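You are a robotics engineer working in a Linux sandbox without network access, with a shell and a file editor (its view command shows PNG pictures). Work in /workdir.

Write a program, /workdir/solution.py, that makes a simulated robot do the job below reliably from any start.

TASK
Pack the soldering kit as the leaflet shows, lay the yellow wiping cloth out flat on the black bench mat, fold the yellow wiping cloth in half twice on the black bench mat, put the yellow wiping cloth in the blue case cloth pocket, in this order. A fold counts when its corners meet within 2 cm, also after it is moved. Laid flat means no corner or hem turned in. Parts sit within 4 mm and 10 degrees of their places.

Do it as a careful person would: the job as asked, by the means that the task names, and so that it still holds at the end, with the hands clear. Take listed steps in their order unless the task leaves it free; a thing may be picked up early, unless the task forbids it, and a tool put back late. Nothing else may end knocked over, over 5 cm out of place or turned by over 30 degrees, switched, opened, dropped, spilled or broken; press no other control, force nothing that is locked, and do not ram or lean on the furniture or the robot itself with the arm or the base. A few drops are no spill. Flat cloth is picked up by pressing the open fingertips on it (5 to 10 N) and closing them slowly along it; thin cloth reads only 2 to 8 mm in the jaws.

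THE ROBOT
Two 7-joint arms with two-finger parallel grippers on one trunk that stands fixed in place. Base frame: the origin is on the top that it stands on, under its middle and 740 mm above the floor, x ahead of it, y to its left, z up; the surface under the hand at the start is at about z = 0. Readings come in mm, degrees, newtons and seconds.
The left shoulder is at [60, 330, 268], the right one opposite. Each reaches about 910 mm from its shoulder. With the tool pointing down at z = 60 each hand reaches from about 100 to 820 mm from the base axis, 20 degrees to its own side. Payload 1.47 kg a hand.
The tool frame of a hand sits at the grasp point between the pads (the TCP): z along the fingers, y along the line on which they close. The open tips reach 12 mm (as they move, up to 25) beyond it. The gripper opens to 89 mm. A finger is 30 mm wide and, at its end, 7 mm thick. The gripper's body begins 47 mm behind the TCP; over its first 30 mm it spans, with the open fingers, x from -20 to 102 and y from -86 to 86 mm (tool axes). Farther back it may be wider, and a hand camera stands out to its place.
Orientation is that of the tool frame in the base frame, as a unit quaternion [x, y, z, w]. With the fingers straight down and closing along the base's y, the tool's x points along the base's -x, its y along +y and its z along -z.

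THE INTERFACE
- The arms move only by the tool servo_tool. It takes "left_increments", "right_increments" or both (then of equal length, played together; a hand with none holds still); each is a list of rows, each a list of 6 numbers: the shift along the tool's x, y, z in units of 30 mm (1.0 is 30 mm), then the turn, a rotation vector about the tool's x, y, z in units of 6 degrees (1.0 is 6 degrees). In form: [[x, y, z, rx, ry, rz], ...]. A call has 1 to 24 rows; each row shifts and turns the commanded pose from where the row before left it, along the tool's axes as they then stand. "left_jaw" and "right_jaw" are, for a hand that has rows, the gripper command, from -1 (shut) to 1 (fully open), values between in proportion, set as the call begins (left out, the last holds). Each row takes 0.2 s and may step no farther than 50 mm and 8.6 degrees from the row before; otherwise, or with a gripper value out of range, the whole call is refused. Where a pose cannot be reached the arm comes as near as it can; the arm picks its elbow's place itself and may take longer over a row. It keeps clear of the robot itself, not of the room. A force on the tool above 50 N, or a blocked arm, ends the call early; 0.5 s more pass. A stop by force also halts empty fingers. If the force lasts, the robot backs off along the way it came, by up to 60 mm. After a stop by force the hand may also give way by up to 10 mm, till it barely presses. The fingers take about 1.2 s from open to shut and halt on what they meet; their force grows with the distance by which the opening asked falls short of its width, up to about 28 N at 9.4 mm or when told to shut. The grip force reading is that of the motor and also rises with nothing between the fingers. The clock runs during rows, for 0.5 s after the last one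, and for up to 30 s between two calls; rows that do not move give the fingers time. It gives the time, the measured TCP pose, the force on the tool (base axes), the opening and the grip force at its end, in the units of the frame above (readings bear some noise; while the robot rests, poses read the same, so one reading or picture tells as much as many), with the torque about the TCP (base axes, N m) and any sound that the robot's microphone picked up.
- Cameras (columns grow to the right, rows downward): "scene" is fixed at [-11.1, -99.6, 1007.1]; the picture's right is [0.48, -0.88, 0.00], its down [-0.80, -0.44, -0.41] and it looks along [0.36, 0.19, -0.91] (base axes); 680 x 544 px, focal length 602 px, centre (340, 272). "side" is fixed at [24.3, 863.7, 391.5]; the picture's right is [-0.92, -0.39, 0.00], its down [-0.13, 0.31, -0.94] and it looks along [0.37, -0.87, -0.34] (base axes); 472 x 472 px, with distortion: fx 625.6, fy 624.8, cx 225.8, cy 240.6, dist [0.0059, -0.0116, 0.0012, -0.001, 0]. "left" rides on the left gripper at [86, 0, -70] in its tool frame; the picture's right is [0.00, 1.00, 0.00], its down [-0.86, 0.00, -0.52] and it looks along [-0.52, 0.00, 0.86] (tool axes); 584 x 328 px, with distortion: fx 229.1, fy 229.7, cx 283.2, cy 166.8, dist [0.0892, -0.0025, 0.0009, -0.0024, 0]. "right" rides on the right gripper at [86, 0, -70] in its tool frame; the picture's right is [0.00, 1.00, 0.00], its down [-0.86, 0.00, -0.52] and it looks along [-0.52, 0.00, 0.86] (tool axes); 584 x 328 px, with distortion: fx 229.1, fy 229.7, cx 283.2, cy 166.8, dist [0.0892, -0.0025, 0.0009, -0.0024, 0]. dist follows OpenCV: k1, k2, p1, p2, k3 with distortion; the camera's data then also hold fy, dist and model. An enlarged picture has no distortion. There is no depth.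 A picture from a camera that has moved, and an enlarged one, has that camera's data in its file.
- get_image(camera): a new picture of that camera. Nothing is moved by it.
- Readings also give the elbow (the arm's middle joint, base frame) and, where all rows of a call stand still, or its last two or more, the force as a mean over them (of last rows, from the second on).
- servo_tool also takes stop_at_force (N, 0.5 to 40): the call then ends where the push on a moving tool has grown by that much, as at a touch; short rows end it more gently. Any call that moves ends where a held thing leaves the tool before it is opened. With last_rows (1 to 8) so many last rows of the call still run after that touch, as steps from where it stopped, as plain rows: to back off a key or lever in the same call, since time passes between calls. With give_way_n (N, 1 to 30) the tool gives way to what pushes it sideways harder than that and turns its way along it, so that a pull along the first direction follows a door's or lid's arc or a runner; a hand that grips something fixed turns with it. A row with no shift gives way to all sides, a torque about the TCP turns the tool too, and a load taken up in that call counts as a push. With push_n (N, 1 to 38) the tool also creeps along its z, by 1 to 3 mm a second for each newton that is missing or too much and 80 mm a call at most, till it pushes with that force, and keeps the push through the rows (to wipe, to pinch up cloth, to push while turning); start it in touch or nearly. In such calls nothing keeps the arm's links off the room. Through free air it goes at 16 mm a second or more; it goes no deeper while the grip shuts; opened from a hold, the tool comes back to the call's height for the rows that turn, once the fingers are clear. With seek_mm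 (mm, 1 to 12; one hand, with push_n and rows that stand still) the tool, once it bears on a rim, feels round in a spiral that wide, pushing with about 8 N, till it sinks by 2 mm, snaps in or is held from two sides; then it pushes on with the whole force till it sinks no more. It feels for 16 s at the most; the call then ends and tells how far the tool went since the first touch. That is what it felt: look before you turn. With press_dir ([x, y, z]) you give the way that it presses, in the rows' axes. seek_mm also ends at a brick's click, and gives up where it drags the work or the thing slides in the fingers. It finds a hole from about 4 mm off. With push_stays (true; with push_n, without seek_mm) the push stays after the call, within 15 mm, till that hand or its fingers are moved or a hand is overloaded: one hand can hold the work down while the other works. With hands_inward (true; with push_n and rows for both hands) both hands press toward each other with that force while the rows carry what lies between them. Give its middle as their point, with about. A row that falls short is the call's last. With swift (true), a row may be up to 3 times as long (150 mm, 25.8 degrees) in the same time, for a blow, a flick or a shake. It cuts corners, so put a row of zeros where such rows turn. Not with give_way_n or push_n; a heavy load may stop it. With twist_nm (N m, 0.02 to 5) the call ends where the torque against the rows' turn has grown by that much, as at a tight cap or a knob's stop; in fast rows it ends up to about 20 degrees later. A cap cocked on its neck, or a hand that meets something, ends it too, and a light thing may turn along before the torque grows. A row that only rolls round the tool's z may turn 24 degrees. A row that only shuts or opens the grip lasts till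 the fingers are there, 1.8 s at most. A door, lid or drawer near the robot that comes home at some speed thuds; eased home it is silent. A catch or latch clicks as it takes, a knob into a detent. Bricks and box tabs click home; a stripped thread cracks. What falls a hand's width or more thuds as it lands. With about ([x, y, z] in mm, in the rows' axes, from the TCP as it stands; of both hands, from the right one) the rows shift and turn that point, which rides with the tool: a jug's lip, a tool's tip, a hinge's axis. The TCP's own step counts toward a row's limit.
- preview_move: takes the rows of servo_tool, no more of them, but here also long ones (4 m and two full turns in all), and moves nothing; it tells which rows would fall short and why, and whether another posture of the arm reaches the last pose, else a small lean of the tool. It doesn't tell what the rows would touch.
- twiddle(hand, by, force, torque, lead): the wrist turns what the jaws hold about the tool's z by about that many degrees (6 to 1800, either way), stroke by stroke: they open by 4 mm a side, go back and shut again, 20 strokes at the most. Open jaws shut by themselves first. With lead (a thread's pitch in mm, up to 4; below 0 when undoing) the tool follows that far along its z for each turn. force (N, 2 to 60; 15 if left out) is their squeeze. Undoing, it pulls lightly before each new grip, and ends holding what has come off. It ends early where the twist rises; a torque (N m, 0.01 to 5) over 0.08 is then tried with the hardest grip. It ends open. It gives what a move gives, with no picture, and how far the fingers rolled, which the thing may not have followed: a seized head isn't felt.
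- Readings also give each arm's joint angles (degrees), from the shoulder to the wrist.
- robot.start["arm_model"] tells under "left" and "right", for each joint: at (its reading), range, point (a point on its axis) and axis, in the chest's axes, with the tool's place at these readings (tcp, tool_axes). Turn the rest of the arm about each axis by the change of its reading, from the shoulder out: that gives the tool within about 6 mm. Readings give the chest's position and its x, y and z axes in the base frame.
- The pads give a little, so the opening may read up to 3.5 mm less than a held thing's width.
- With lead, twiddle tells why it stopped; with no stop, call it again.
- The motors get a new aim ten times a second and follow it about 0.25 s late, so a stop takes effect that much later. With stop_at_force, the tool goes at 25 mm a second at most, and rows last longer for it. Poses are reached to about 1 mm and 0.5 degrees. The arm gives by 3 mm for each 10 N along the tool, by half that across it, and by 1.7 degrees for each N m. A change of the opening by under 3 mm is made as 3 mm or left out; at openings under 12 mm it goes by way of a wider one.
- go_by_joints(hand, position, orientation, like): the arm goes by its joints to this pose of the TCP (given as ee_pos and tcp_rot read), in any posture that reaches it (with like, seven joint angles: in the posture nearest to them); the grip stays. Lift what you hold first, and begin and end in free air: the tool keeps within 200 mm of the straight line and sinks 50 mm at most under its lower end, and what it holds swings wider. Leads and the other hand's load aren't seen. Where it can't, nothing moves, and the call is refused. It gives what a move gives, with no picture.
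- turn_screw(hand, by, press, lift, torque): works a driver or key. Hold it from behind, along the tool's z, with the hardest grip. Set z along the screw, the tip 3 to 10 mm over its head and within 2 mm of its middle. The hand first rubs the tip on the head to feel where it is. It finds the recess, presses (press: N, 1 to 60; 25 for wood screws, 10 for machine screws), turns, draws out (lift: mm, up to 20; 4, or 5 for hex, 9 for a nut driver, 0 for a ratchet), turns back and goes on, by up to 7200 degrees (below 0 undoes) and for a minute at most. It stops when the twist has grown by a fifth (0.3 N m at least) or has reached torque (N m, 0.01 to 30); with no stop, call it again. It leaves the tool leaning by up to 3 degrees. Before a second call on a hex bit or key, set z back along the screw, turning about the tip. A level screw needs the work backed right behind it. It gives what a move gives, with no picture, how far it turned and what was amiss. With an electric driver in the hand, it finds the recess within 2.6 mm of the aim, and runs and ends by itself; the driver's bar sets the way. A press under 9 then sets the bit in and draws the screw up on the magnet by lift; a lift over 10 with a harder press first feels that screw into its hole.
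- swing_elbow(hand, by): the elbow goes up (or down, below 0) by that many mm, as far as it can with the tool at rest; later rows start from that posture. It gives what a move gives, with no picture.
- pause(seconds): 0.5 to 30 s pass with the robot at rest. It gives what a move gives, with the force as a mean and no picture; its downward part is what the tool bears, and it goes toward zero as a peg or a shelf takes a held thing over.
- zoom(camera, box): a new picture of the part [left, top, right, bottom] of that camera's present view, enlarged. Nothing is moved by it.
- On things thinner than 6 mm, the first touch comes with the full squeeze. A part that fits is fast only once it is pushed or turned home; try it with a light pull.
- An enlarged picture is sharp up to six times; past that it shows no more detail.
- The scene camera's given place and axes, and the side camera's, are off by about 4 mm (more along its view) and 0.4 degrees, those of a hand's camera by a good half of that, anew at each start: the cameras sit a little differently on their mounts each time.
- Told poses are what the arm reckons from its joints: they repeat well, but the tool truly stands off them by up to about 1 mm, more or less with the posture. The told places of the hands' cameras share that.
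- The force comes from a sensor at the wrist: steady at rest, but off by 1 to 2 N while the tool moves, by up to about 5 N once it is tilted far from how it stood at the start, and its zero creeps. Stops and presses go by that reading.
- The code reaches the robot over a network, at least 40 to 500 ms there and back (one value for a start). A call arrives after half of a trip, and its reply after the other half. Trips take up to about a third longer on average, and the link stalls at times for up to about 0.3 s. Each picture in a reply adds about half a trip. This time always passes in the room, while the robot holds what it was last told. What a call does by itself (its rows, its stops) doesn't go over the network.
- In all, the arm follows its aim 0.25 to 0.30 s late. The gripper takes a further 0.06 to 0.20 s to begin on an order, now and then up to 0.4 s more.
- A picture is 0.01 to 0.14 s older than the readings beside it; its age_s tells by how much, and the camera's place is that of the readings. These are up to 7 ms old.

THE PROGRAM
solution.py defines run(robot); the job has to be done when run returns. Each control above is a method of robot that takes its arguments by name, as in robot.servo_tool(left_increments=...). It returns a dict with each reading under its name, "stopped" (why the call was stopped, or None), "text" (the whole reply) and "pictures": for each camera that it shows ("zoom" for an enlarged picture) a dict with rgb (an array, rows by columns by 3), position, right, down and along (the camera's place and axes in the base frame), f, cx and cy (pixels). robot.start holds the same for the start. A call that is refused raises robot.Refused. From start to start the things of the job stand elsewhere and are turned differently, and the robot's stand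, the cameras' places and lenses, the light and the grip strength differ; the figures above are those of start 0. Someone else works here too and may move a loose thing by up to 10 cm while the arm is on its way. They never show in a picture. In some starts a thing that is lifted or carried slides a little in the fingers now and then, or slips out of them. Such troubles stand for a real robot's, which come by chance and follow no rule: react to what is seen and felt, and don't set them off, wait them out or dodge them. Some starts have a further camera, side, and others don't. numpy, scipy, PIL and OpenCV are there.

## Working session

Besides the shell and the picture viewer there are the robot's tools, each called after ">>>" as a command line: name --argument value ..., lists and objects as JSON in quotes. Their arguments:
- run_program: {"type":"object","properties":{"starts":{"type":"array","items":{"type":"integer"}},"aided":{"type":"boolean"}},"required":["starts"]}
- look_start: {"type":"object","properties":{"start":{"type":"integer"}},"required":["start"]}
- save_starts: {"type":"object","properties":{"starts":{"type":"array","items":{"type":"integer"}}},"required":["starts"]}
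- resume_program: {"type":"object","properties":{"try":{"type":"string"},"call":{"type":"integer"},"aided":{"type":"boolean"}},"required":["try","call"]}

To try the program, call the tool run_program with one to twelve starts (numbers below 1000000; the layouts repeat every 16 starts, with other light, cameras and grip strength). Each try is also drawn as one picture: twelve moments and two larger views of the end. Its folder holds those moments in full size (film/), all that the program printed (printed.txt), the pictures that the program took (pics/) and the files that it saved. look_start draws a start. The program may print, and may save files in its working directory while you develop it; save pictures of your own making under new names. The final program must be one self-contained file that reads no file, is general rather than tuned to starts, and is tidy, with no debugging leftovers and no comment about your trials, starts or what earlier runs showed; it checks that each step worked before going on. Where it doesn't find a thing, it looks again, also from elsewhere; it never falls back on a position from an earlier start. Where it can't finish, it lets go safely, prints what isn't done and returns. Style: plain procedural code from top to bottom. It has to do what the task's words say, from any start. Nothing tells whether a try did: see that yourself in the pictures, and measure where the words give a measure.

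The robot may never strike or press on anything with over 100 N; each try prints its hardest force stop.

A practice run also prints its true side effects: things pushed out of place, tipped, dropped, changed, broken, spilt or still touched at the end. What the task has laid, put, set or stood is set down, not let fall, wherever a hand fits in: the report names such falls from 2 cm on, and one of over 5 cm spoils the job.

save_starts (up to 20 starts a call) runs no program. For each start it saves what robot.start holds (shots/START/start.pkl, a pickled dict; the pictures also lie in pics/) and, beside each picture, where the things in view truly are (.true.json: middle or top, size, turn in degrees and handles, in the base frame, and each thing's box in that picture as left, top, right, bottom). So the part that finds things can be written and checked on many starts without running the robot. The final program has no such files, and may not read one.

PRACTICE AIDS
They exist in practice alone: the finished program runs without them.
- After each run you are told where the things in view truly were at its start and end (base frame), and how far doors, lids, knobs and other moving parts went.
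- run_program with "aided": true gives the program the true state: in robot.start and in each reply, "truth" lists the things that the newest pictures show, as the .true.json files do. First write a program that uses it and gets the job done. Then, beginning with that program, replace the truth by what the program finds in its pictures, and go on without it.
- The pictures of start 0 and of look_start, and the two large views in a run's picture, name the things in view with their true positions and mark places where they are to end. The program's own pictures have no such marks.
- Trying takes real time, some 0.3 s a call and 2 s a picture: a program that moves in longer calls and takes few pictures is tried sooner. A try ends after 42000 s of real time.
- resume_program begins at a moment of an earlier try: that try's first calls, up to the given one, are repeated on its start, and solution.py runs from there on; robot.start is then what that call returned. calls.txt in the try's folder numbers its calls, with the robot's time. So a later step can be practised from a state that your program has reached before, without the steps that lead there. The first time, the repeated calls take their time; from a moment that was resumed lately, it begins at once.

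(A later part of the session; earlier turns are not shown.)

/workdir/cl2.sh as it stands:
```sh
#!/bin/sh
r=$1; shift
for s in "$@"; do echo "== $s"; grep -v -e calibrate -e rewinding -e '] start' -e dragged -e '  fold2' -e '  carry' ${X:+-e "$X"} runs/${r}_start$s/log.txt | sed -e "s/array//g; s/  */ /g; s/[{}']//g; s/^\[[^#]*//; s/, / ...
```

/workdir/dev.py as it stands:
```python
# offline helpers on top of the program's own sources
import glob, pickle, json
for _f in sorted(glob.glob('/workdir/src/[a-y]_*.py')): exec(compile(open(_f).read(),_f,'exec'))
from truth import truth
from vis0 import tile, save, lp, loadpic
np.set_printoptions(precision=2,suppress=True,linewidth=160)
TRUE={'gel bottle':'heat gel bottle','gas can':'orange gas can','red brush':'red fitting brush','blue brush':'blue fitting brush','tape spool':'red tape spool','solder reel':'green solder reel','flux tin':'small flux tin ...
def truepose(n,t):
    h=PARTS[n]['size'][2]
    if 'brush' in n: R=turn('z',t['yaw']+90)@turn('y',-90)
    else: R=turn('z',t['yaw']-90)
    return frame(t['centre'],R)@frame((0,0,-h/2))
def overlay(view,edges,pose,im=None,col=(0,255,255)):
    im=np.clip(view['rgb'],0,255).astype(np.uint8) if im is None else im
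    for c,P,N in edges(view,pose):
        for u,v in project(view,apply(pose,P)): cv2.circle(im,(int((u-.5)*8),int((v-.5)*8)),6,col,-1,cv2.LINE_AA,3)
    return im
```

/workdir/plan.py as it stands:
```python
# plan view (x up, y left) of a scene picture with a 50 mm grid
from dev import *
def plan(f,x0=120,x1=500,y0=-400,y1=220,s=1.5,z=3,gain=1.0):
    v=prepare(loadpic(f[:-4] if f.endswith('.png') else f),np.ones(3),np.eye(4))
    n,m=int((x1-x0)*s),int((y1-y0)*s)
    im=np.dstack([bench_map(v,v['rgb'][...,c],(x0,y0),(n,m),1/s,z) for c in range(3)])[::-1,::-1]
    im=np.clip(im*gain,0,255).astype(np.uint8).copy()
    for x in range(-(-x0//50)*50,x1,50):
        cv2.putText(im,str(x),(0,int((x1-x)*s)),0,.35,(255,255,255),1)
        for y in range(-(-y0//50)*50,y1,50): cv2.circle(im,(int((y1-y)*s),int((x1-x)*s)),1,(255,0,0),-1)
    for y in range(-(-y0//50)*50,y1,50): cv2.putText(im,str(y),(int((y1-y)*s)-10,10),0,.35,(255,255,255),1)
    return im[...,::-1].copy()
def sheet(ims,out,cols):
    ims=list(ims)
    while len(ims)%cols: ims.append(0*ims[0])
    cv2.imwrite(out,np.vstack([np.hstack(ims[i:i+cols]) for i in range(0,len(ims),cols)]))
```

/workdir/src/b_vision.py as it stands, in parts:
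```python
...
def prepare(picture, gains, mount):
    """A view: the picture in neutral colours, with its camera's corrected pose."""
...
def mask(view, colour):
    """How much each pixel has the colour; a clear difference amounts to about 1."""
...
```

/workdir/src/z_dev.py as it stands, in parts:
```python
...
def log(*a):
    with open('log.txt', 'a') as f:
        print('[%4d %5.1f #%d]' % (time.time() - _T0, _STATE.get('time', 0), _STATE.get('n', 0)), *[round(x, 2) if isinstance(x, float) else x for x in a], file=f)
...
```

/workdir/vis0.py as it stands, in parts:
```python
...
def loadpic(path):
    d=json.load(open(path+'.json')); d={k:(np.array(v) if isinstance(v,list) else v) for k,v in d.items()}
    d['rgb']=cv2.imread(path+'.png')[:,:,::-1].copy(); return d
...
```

```bash
cd /workdir && X=hanging ./cl2.sh 033 32 44 47 48 60 63; python3 -c "
from plan import *
import glob,re
ims=[]
def pic(s,label):
    d='runs/033_start%d'%s
    n=[int(re.search(r'#(\d+)',l).group(1)) for l in open(d+'/log.txt') if label in l][-1]
    calls=[int(l.split()[0][1:]) for l in open(d+'/spy.txt') if l.split()[1] in('get_image','zoom')]
    fs=[f for f in sorted(glob.glob(d+'/pics/*.png'),key=lambda f:int(f.split('/')[-1].split('_')[0])) if '/000_' not in f]
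    return fs[calls.index(n)]
for s in (0,12,15,28):
    dy=-100*(s%16==15)
    ims+=[plan(pic(s,'LAID'),160,490,dy-200,dy+200,1.0),plan(pic(s,'FOLD1'),160,490,dy-200,dy+200,1.0),plan(pic(s,'FOLD2'),160,490,dy-200,dy+200,1.0),plan(pic(s,'CARRIED'),260,590,dy+130,dy+530,1.0)]
sheet(ims,'v/m.png',4)"
```

```text
== 32
#83] pinched 36 [(2.3,27.8),(2.3,28.4)]
#86] held 431 [[191,174,3],[178,-148,3],[431,-167,8],[432,168,9]] top 23 open 0.92 d [241,253,322,335,417,405]
#94] LAID W 36 flip 0 drop 9 [[191,174,3],[179,-149,3],[443,-166,4],[447,166,4]] top 17 open 0.96 d [256,264,323,332,423,413]
#103] pinched 41 False 2 [(2.3,22.6),(2.3,21.1)]
#114] FOLD1 W 41 [[422,178,5],[426,-155,3],[427,-166,4],[424,171,4]] top 17 open 0.51 d [7,11,333,337,344,326]
#123] pinched 42 False 1 [(4.0,27.8)]
#125] held 142 [[422,177,5],[401,120,31],[397,133,48],[424,171,4]] top 48 open 0.24 d [6,21,66,64,66,62]
#130] FOLD2 W 42 push 0 [[422,177,4],[413,175,18],[412,188,21],[426,171,4]] top 35 open 0.26 d [7,13,16,27,22,19]
#137] pinched 48 [(4.8,27.9)]
#147] CARRIED W 48 flip 0 [[498,357,5],[480,401,15],[471,414,14],[499,390,5]] top 36 open 0.26 d [33,15,48,37,63,24]
== 44
#83] pinched 36 [(2.4,26.9),(2.4,26.7)]
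#93] LAID W 36 flip 1 drop 11 [[467,144,4],[469,-149,3],[204,-165,16],[197,171,15]] top 30 open 0.97 d [271,265,293,336,405,420]
#103] IRONED [[467,144,4],[469,-149,3],[201,-165,16],[197,171,15]] top 30 open 0.97 d [271,268,293,336,407,420]
#112] pinched 33 False 1 [(0.0,21.5),(2.4,20.3)]
#120] FAILED [[464,152,4],[456,-154,3],[218,-166,16],[208,171,14]] top 29 open 0.92 d [256,238,306,337,402,408]
#129] pinched 40 False 2 [(2.4,18.0),(2.4,20.3)]
#140] FOLD1 W 33 extra 7 [[427,170,9],[413,-159,5],[412,-171,3],[400,156,3]] top 20 open 0.51 d [31,12,329,327,341,315]
#149] pinched 46 False 1 [(3.2,23.9)]
#151] held 138 [[425,176,11],[420,165,44],[404,104,16],[400,156,3]] top 45 open 0.25 d [33,69,35,53,75,46]
#156] FOLD2 W 46 push 0 [[425,175,3],[433,178,7],[428,175,26],[399,156,3]] top 26 open 0.27 d [32,19,9,41,23,40]
#163] pinched 56 [(6.8,19.0)]
#173] CARRIED W 56 flip 0 [[407,337,5],[398,385,5],[479,402,8],[432,392,6]] top 64 open 0.24 d [60,82,48,48,97,34]
== 47
#65] drag stopped in row 10 (right hand): the force on the tool passed its limit at 50 N (the readings are from after the stop); the commanded pose is now the measured on
#90] pinched 36 [(2.3,28.2),(2.3,27.5)]
#93] held 431 [[182,69,5],[180,-252,3],[432,-268,25],[431,65,27]] top 39 open 0.91 d [250,253,321,333,420,405]
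#101] LAID W 36 flip 0 drop 26 [[182,69,5],[180,-252,3],[449,-268,3],[449,64,3]] top 25 open 0.95 d [267,269,321,332,429,414]
#110] pinched 37 False 2 [(1.9,18.3),(1.5,26.5)]
#122] FOLD1 W 37 [[419,75,3],[427,-256,3],[424,-272,3],[425,62,3]] top 19 open 0.52 d [14,16,331,334,347,318]
#129] pinched 38 [(2.3,28.2)]
#131] held 40 [[419,75,3],[428,-77,21],[414,14,19],[425,62,3]] top 39 open 0.29 d [14,92,153,51,63,140]
#136] FOLD2 W 38 push 0 [[419,75,3],[428,-75,22],[421,72,25],[426,62,3]] top 35 open 0.29 d [14,147,151,24,22,138]
#145] pinched 64 False 1 [(3.4,7.8)]
#155] CARRIED W 64 flip 0 [[469,276,5],[504,263,5],[426,324,21],[414,302,5]] top 52 open 0.25 d [60,100,37,29,66,98]
== 48
#71] pinched 39 [(2.3,27.5),(2.3,27.7)]
#81] LAID W 39 flip 1 drop 7 [[463,155,10],[468,-146,3],[202,-165,17],[203,169,16]] top 32 open 0.97 d [260,267,301,334,413,411]
#90] pinched 33 False 1 [(0.0,22.9),(0.0,19.2)]
#98] FAILED [[463,157,8],[467,-146,3],[205,-163,17],[212,172,16]] top 31 open 0.95 d [251,262,303,335,411,407]
#107] pinched 40 False 1 [(2.3,22.4),(2.3,27.9)]
#118] FOLD1 W 33 extra 7 [[427,165,5],[427,-154,5],[427,-171,3],[393,141,3]] top 24 open 0.51 d [41,17,319,313,336,296]
#125] pinched 38 [(3.1,27.3)]
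#127] held 138 [[430,172,12],[393,106,36],[379,103,7],[394,142,3]] top 47 open 0.25 d [47,32,79,41,85,48]
#132] FOLD2 W 38 push 1 [[431,171,3],[431,189,4],[425,178,28],[394,142,3]] top 28 open 0.28 d [47,27,18,53,26,59]
#139] pinched 48 [(3.1,28.2)]
#149] CARRIED W 48 flip 0 [[477,348,5],[466,420,6],[470,411,12],[439,352,5]] top 39 open 0.26 d [38,11,72,67,63,73]
== 60
#71] pinched 39 [(2.5,27.9),(2.5,27.7)]
#74] held 431 [[179,172,4],[177,-148,3],[430,-167,15],[431,169,15]] top 28 open 0.93 d [252,253,320,336,421,406]
#82] LAID W 39 flip 0 drop 16 [[179,172,4],[177,-148,3],[444,-166,4],[445,169,3]] top 16 open 0.99 d [266,267,320,335,429,415]
#89] pinched 37 [(2.2,10.6),(2.2,10.9)]
#100] FOLD1 W 37 [[374,193,3],[416,-139,3],[421,-178,3],[436,159,3]] top 26 open 0.58 d [70,39,334,337,373,298]
#107] pinched 42 [(2.9,27.8)]
#109] held 159 [[374,193,3],[404,33,16],[418,153,8],[435,154,3]] top 34 open 0.29 d [72,121,163,17,59,125]
#114] FOLD2 W 42 push 1 [[374,193,3],[404,42,9],[396,238,9],[435,154,3]] top 33 open 0.31 d [72,196,154,92,50,116]
#121] pinched 56 [(3.2,28.3)]
#131] CARRIED W 56 flip 0 [[438,318,5],[464,242,12],[374,337,19],[491,349,5]] top 76 open 0.23 d [61,131,80,118,68,110]
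== 63
#90] pinched 39 [(2.3,25.1),(2.3,25.7)]
#100] LAID W 39 flip 1 drop 15 [[466,46,5],[472,-253,3],[207,-269,17],[202,65,18]] top 30 open 0.96 d [265,265,299,334,407,417]
#109] pinched 41 False 1 [(1.9,15.7),(2.3,26.3)]
#120] FOLD1 W 41 [[425,74,3],[429,-254,4],[426,-264,3],[388,52,3]] top 18 open 0.51 d [43,10,328,318,338,308]
#127] pinched 46 [(10.6,24.2)]
#129] held 42 [[425,75,4],[389,57,13],[434,-91,10],[388,52,3]] top 39 open 0.3 d [43,154,41,150,166,11]
#135] FOLD2 W 46 push 1 [[426,76,3],[390,58,12],[436,-80,4],[388,52,3]] top 43 open 0.29 d [44,145,41,140,156,11]
#142] pinched 64 [(4.2,26.1)]
#152] CARRIED W 64 flip 0 [[467,266,5],[434,321,12],[490,180,5],[410,259,6]] top 50 open 0.25 d [57,151,64,112,89,66]
```

View /workdir/v/m.png

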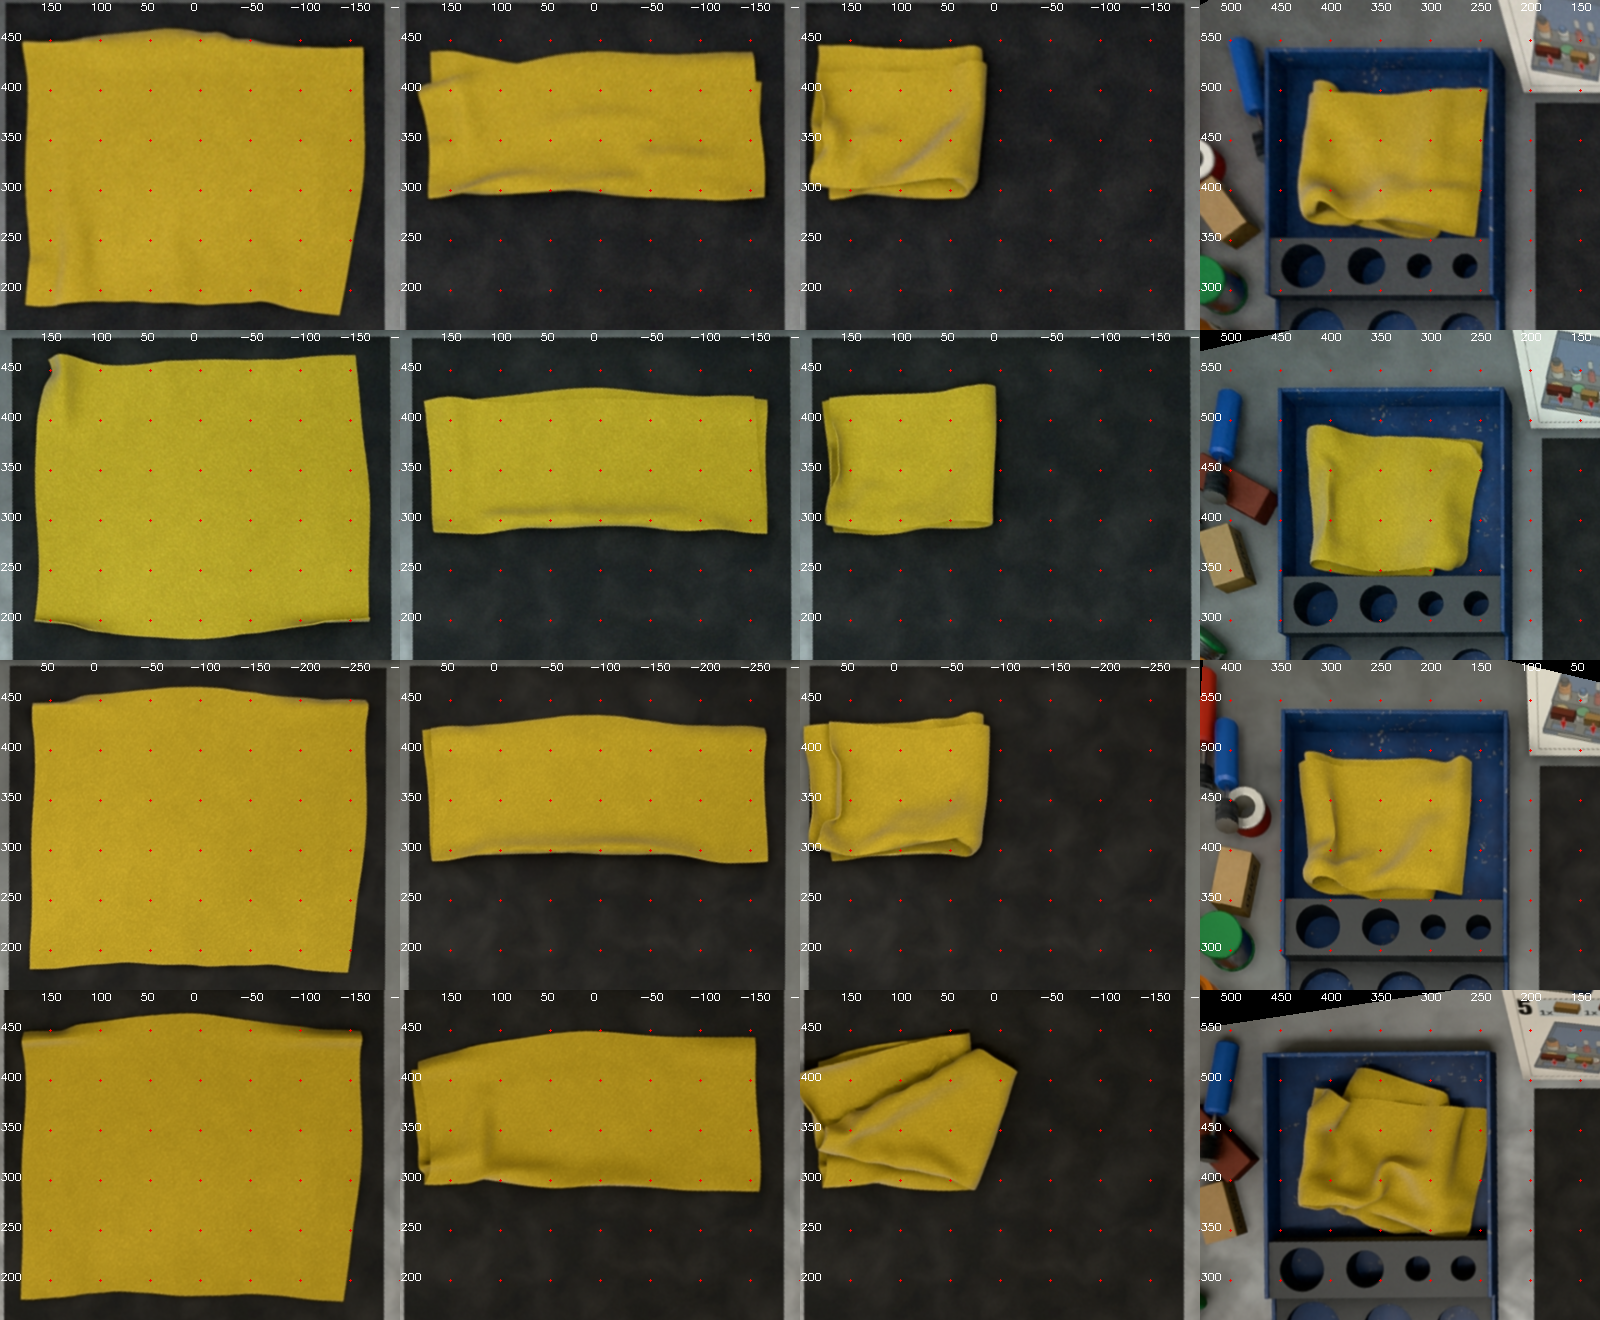

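```bash
cd /workdir
cat >> plan.py <<'E'
import re
def pic(run,s,label,k=-1,off=0):
    d='runs/%s_start%d'%(run,s)
    n=[int(re.search(r'#(\d+)',l).group(1)) for l in open(d+'/log.txt') if label in l][k]
    calls=[int(l.split()[0][1:]) for l in open(d+'/spy.txt') if l.split()[1] in('get_image','zoom')]
    fs=[f for f in sorted(glob.glob(d+'/pics/*.png'),key=lambda f:int(f.split('/')[-1].split('_')[0])) if '/000_' not in f]
    return fs[max(i for i,c in enumerate(calls) if c<=n)+off]
def crop(f,size=400,margin=25):
    im=cv2.imread(f); v=prepare(loadpic(f[:-4]),np.ones(3),np.eye(4))
    m=cv2.morphologyEx((mask(v,'yellow')>.5).astype(np.uint8),cv2.MORPH_OPEN,np.ones((5,5)))
    x,y,w,h=cv2.boundingRect(max(cv2.findContours(m,0,1)[0],key=cv2.contourArea)); r=max(w,h)//2+margin
    im=np.pad(im,((r,r),(r,r),(0,0))); cx,cy=x+w//2+r,y+h//2+r
    im=cv2.resize(im[cy-r:cy+r,cx-r:cx+r],(size,size),interpolation=cv2.INTER_CUBIC)
    cv2.putText(im,f.split('/')[1][4:]+' '+f.split('/')[-1][:-4],(3,12),0,.4,(255,255,255),1); return im
E
python3 -c "
from plan import *
S=(12,32,15,31)
sheet([crop(pic('033',s,'held')) for s in S]+[crop(pic('033',s,'FOLD2')) for s in S],'v/m.png',4)"; which gcc cc g++; python3 -c "import numba" ; python3 -c "import mujoco"
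```

```text
which: no gcc in (/usr/local/sbin:/usr/local/bin:/usr/sbin:/usr/bin:/sbin:/bin)
which: no cc in (/usr/local/sbin:/usr/local/bin:/usr/sbin:/usr/bin:/sbin:/bin)
which: no g++ in (/usr/local/sbin:/usr/local/bin:/usr/sbin:/usr/bin:/sbin:/bin)
Traceback (most recent call last):
  File "<string>", line 1, in <module>
    import numba
ModuleNotFoundError: No module named 'numba'
```

View /workdir/v/m.png

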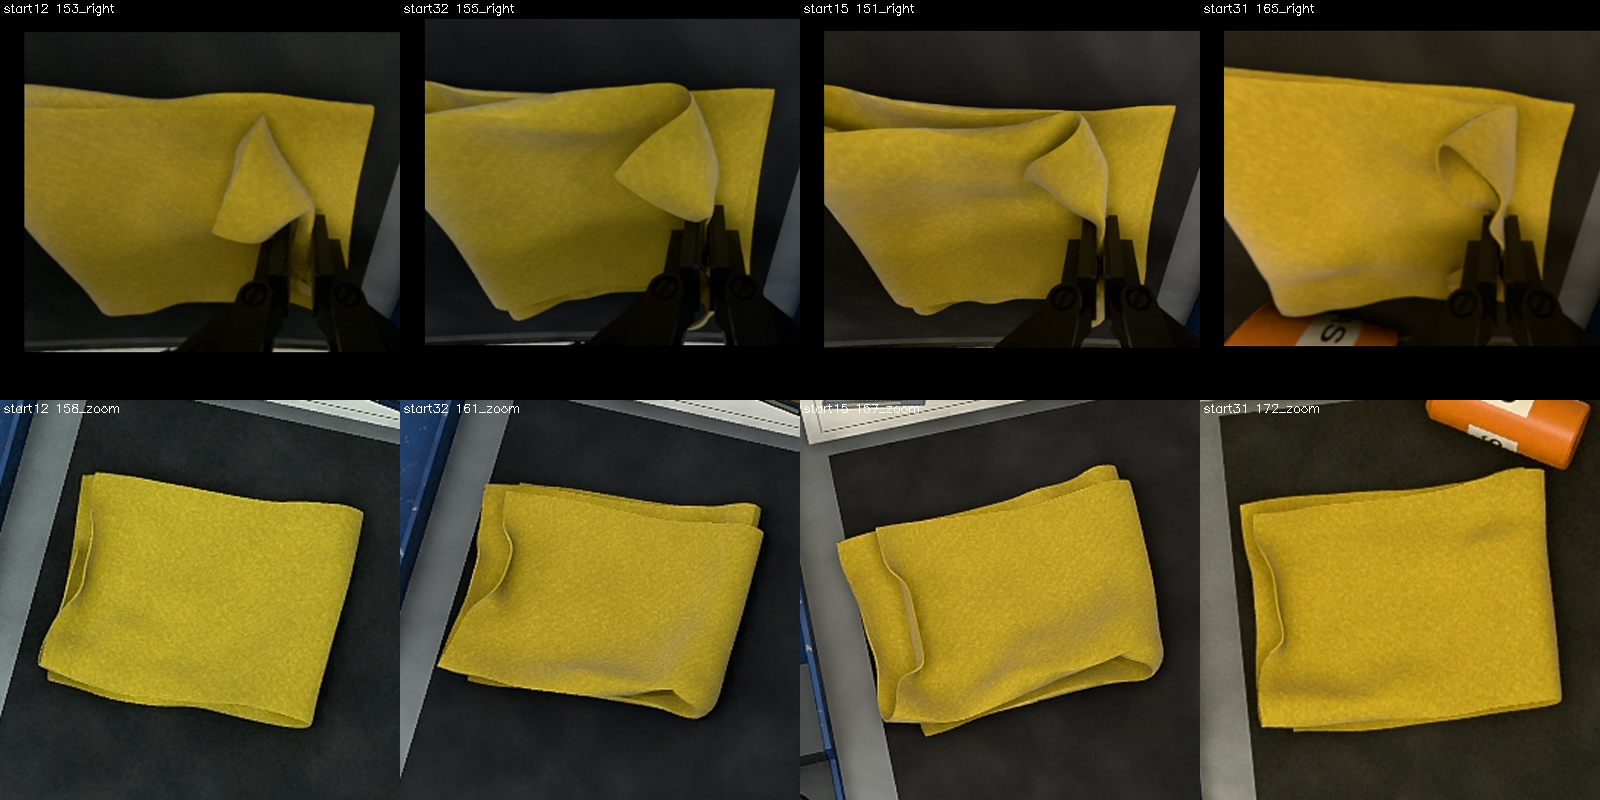

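```bash
cd /workdir; ls; wc src/*; cat build.sh
```

```text
build.sh
cl.sh
cl2.sh
col.py
dev.py
dry.py
e0.py
e1.py
e10.py
e11.py
e12.py
e13.py
e1c.py
e2.py
e3.py
e4.py
e5.py
e6.py
e7.py
e8.py
e9z.py
ed.py
ex.sh
exp.py
fitcase.py
lib0.py
mock.py
mont.py
pics
plan.py
qc.py
rr.py
runs
shots
solution.py
sp.py
spc.sh
src
start0
t1.py
t10.py
t11.py
t2.py
t20.py
t21.py
t22.py
t3.py
t4.py
t5.py
t6.py
t7.py
t8.py
t9.py
truth.py
v
vis0.py
  129   604  4802 src/a_head.py
  229  1340 10689 src/b_vision.py
  132   773  6206 src/c_find.py
  236  1279 10041 src/d_motion.py
  123   723  5835 src/e_look.py
  295  1802 14378 src/f_pack.py
  235  1615 12452 src/g_cloth.py
   25    89   955 src/y_run.py
   39   195  1896 src/z_dev.py
 1443  8420 67254 total
#!/bin/sh
# build.sh [extra file]: development build (with logging); the final one leaves out z_dev
cd /workdir; cat src/[a-z]_*.py $1 > solution.py; python3 -c "import solution"
```

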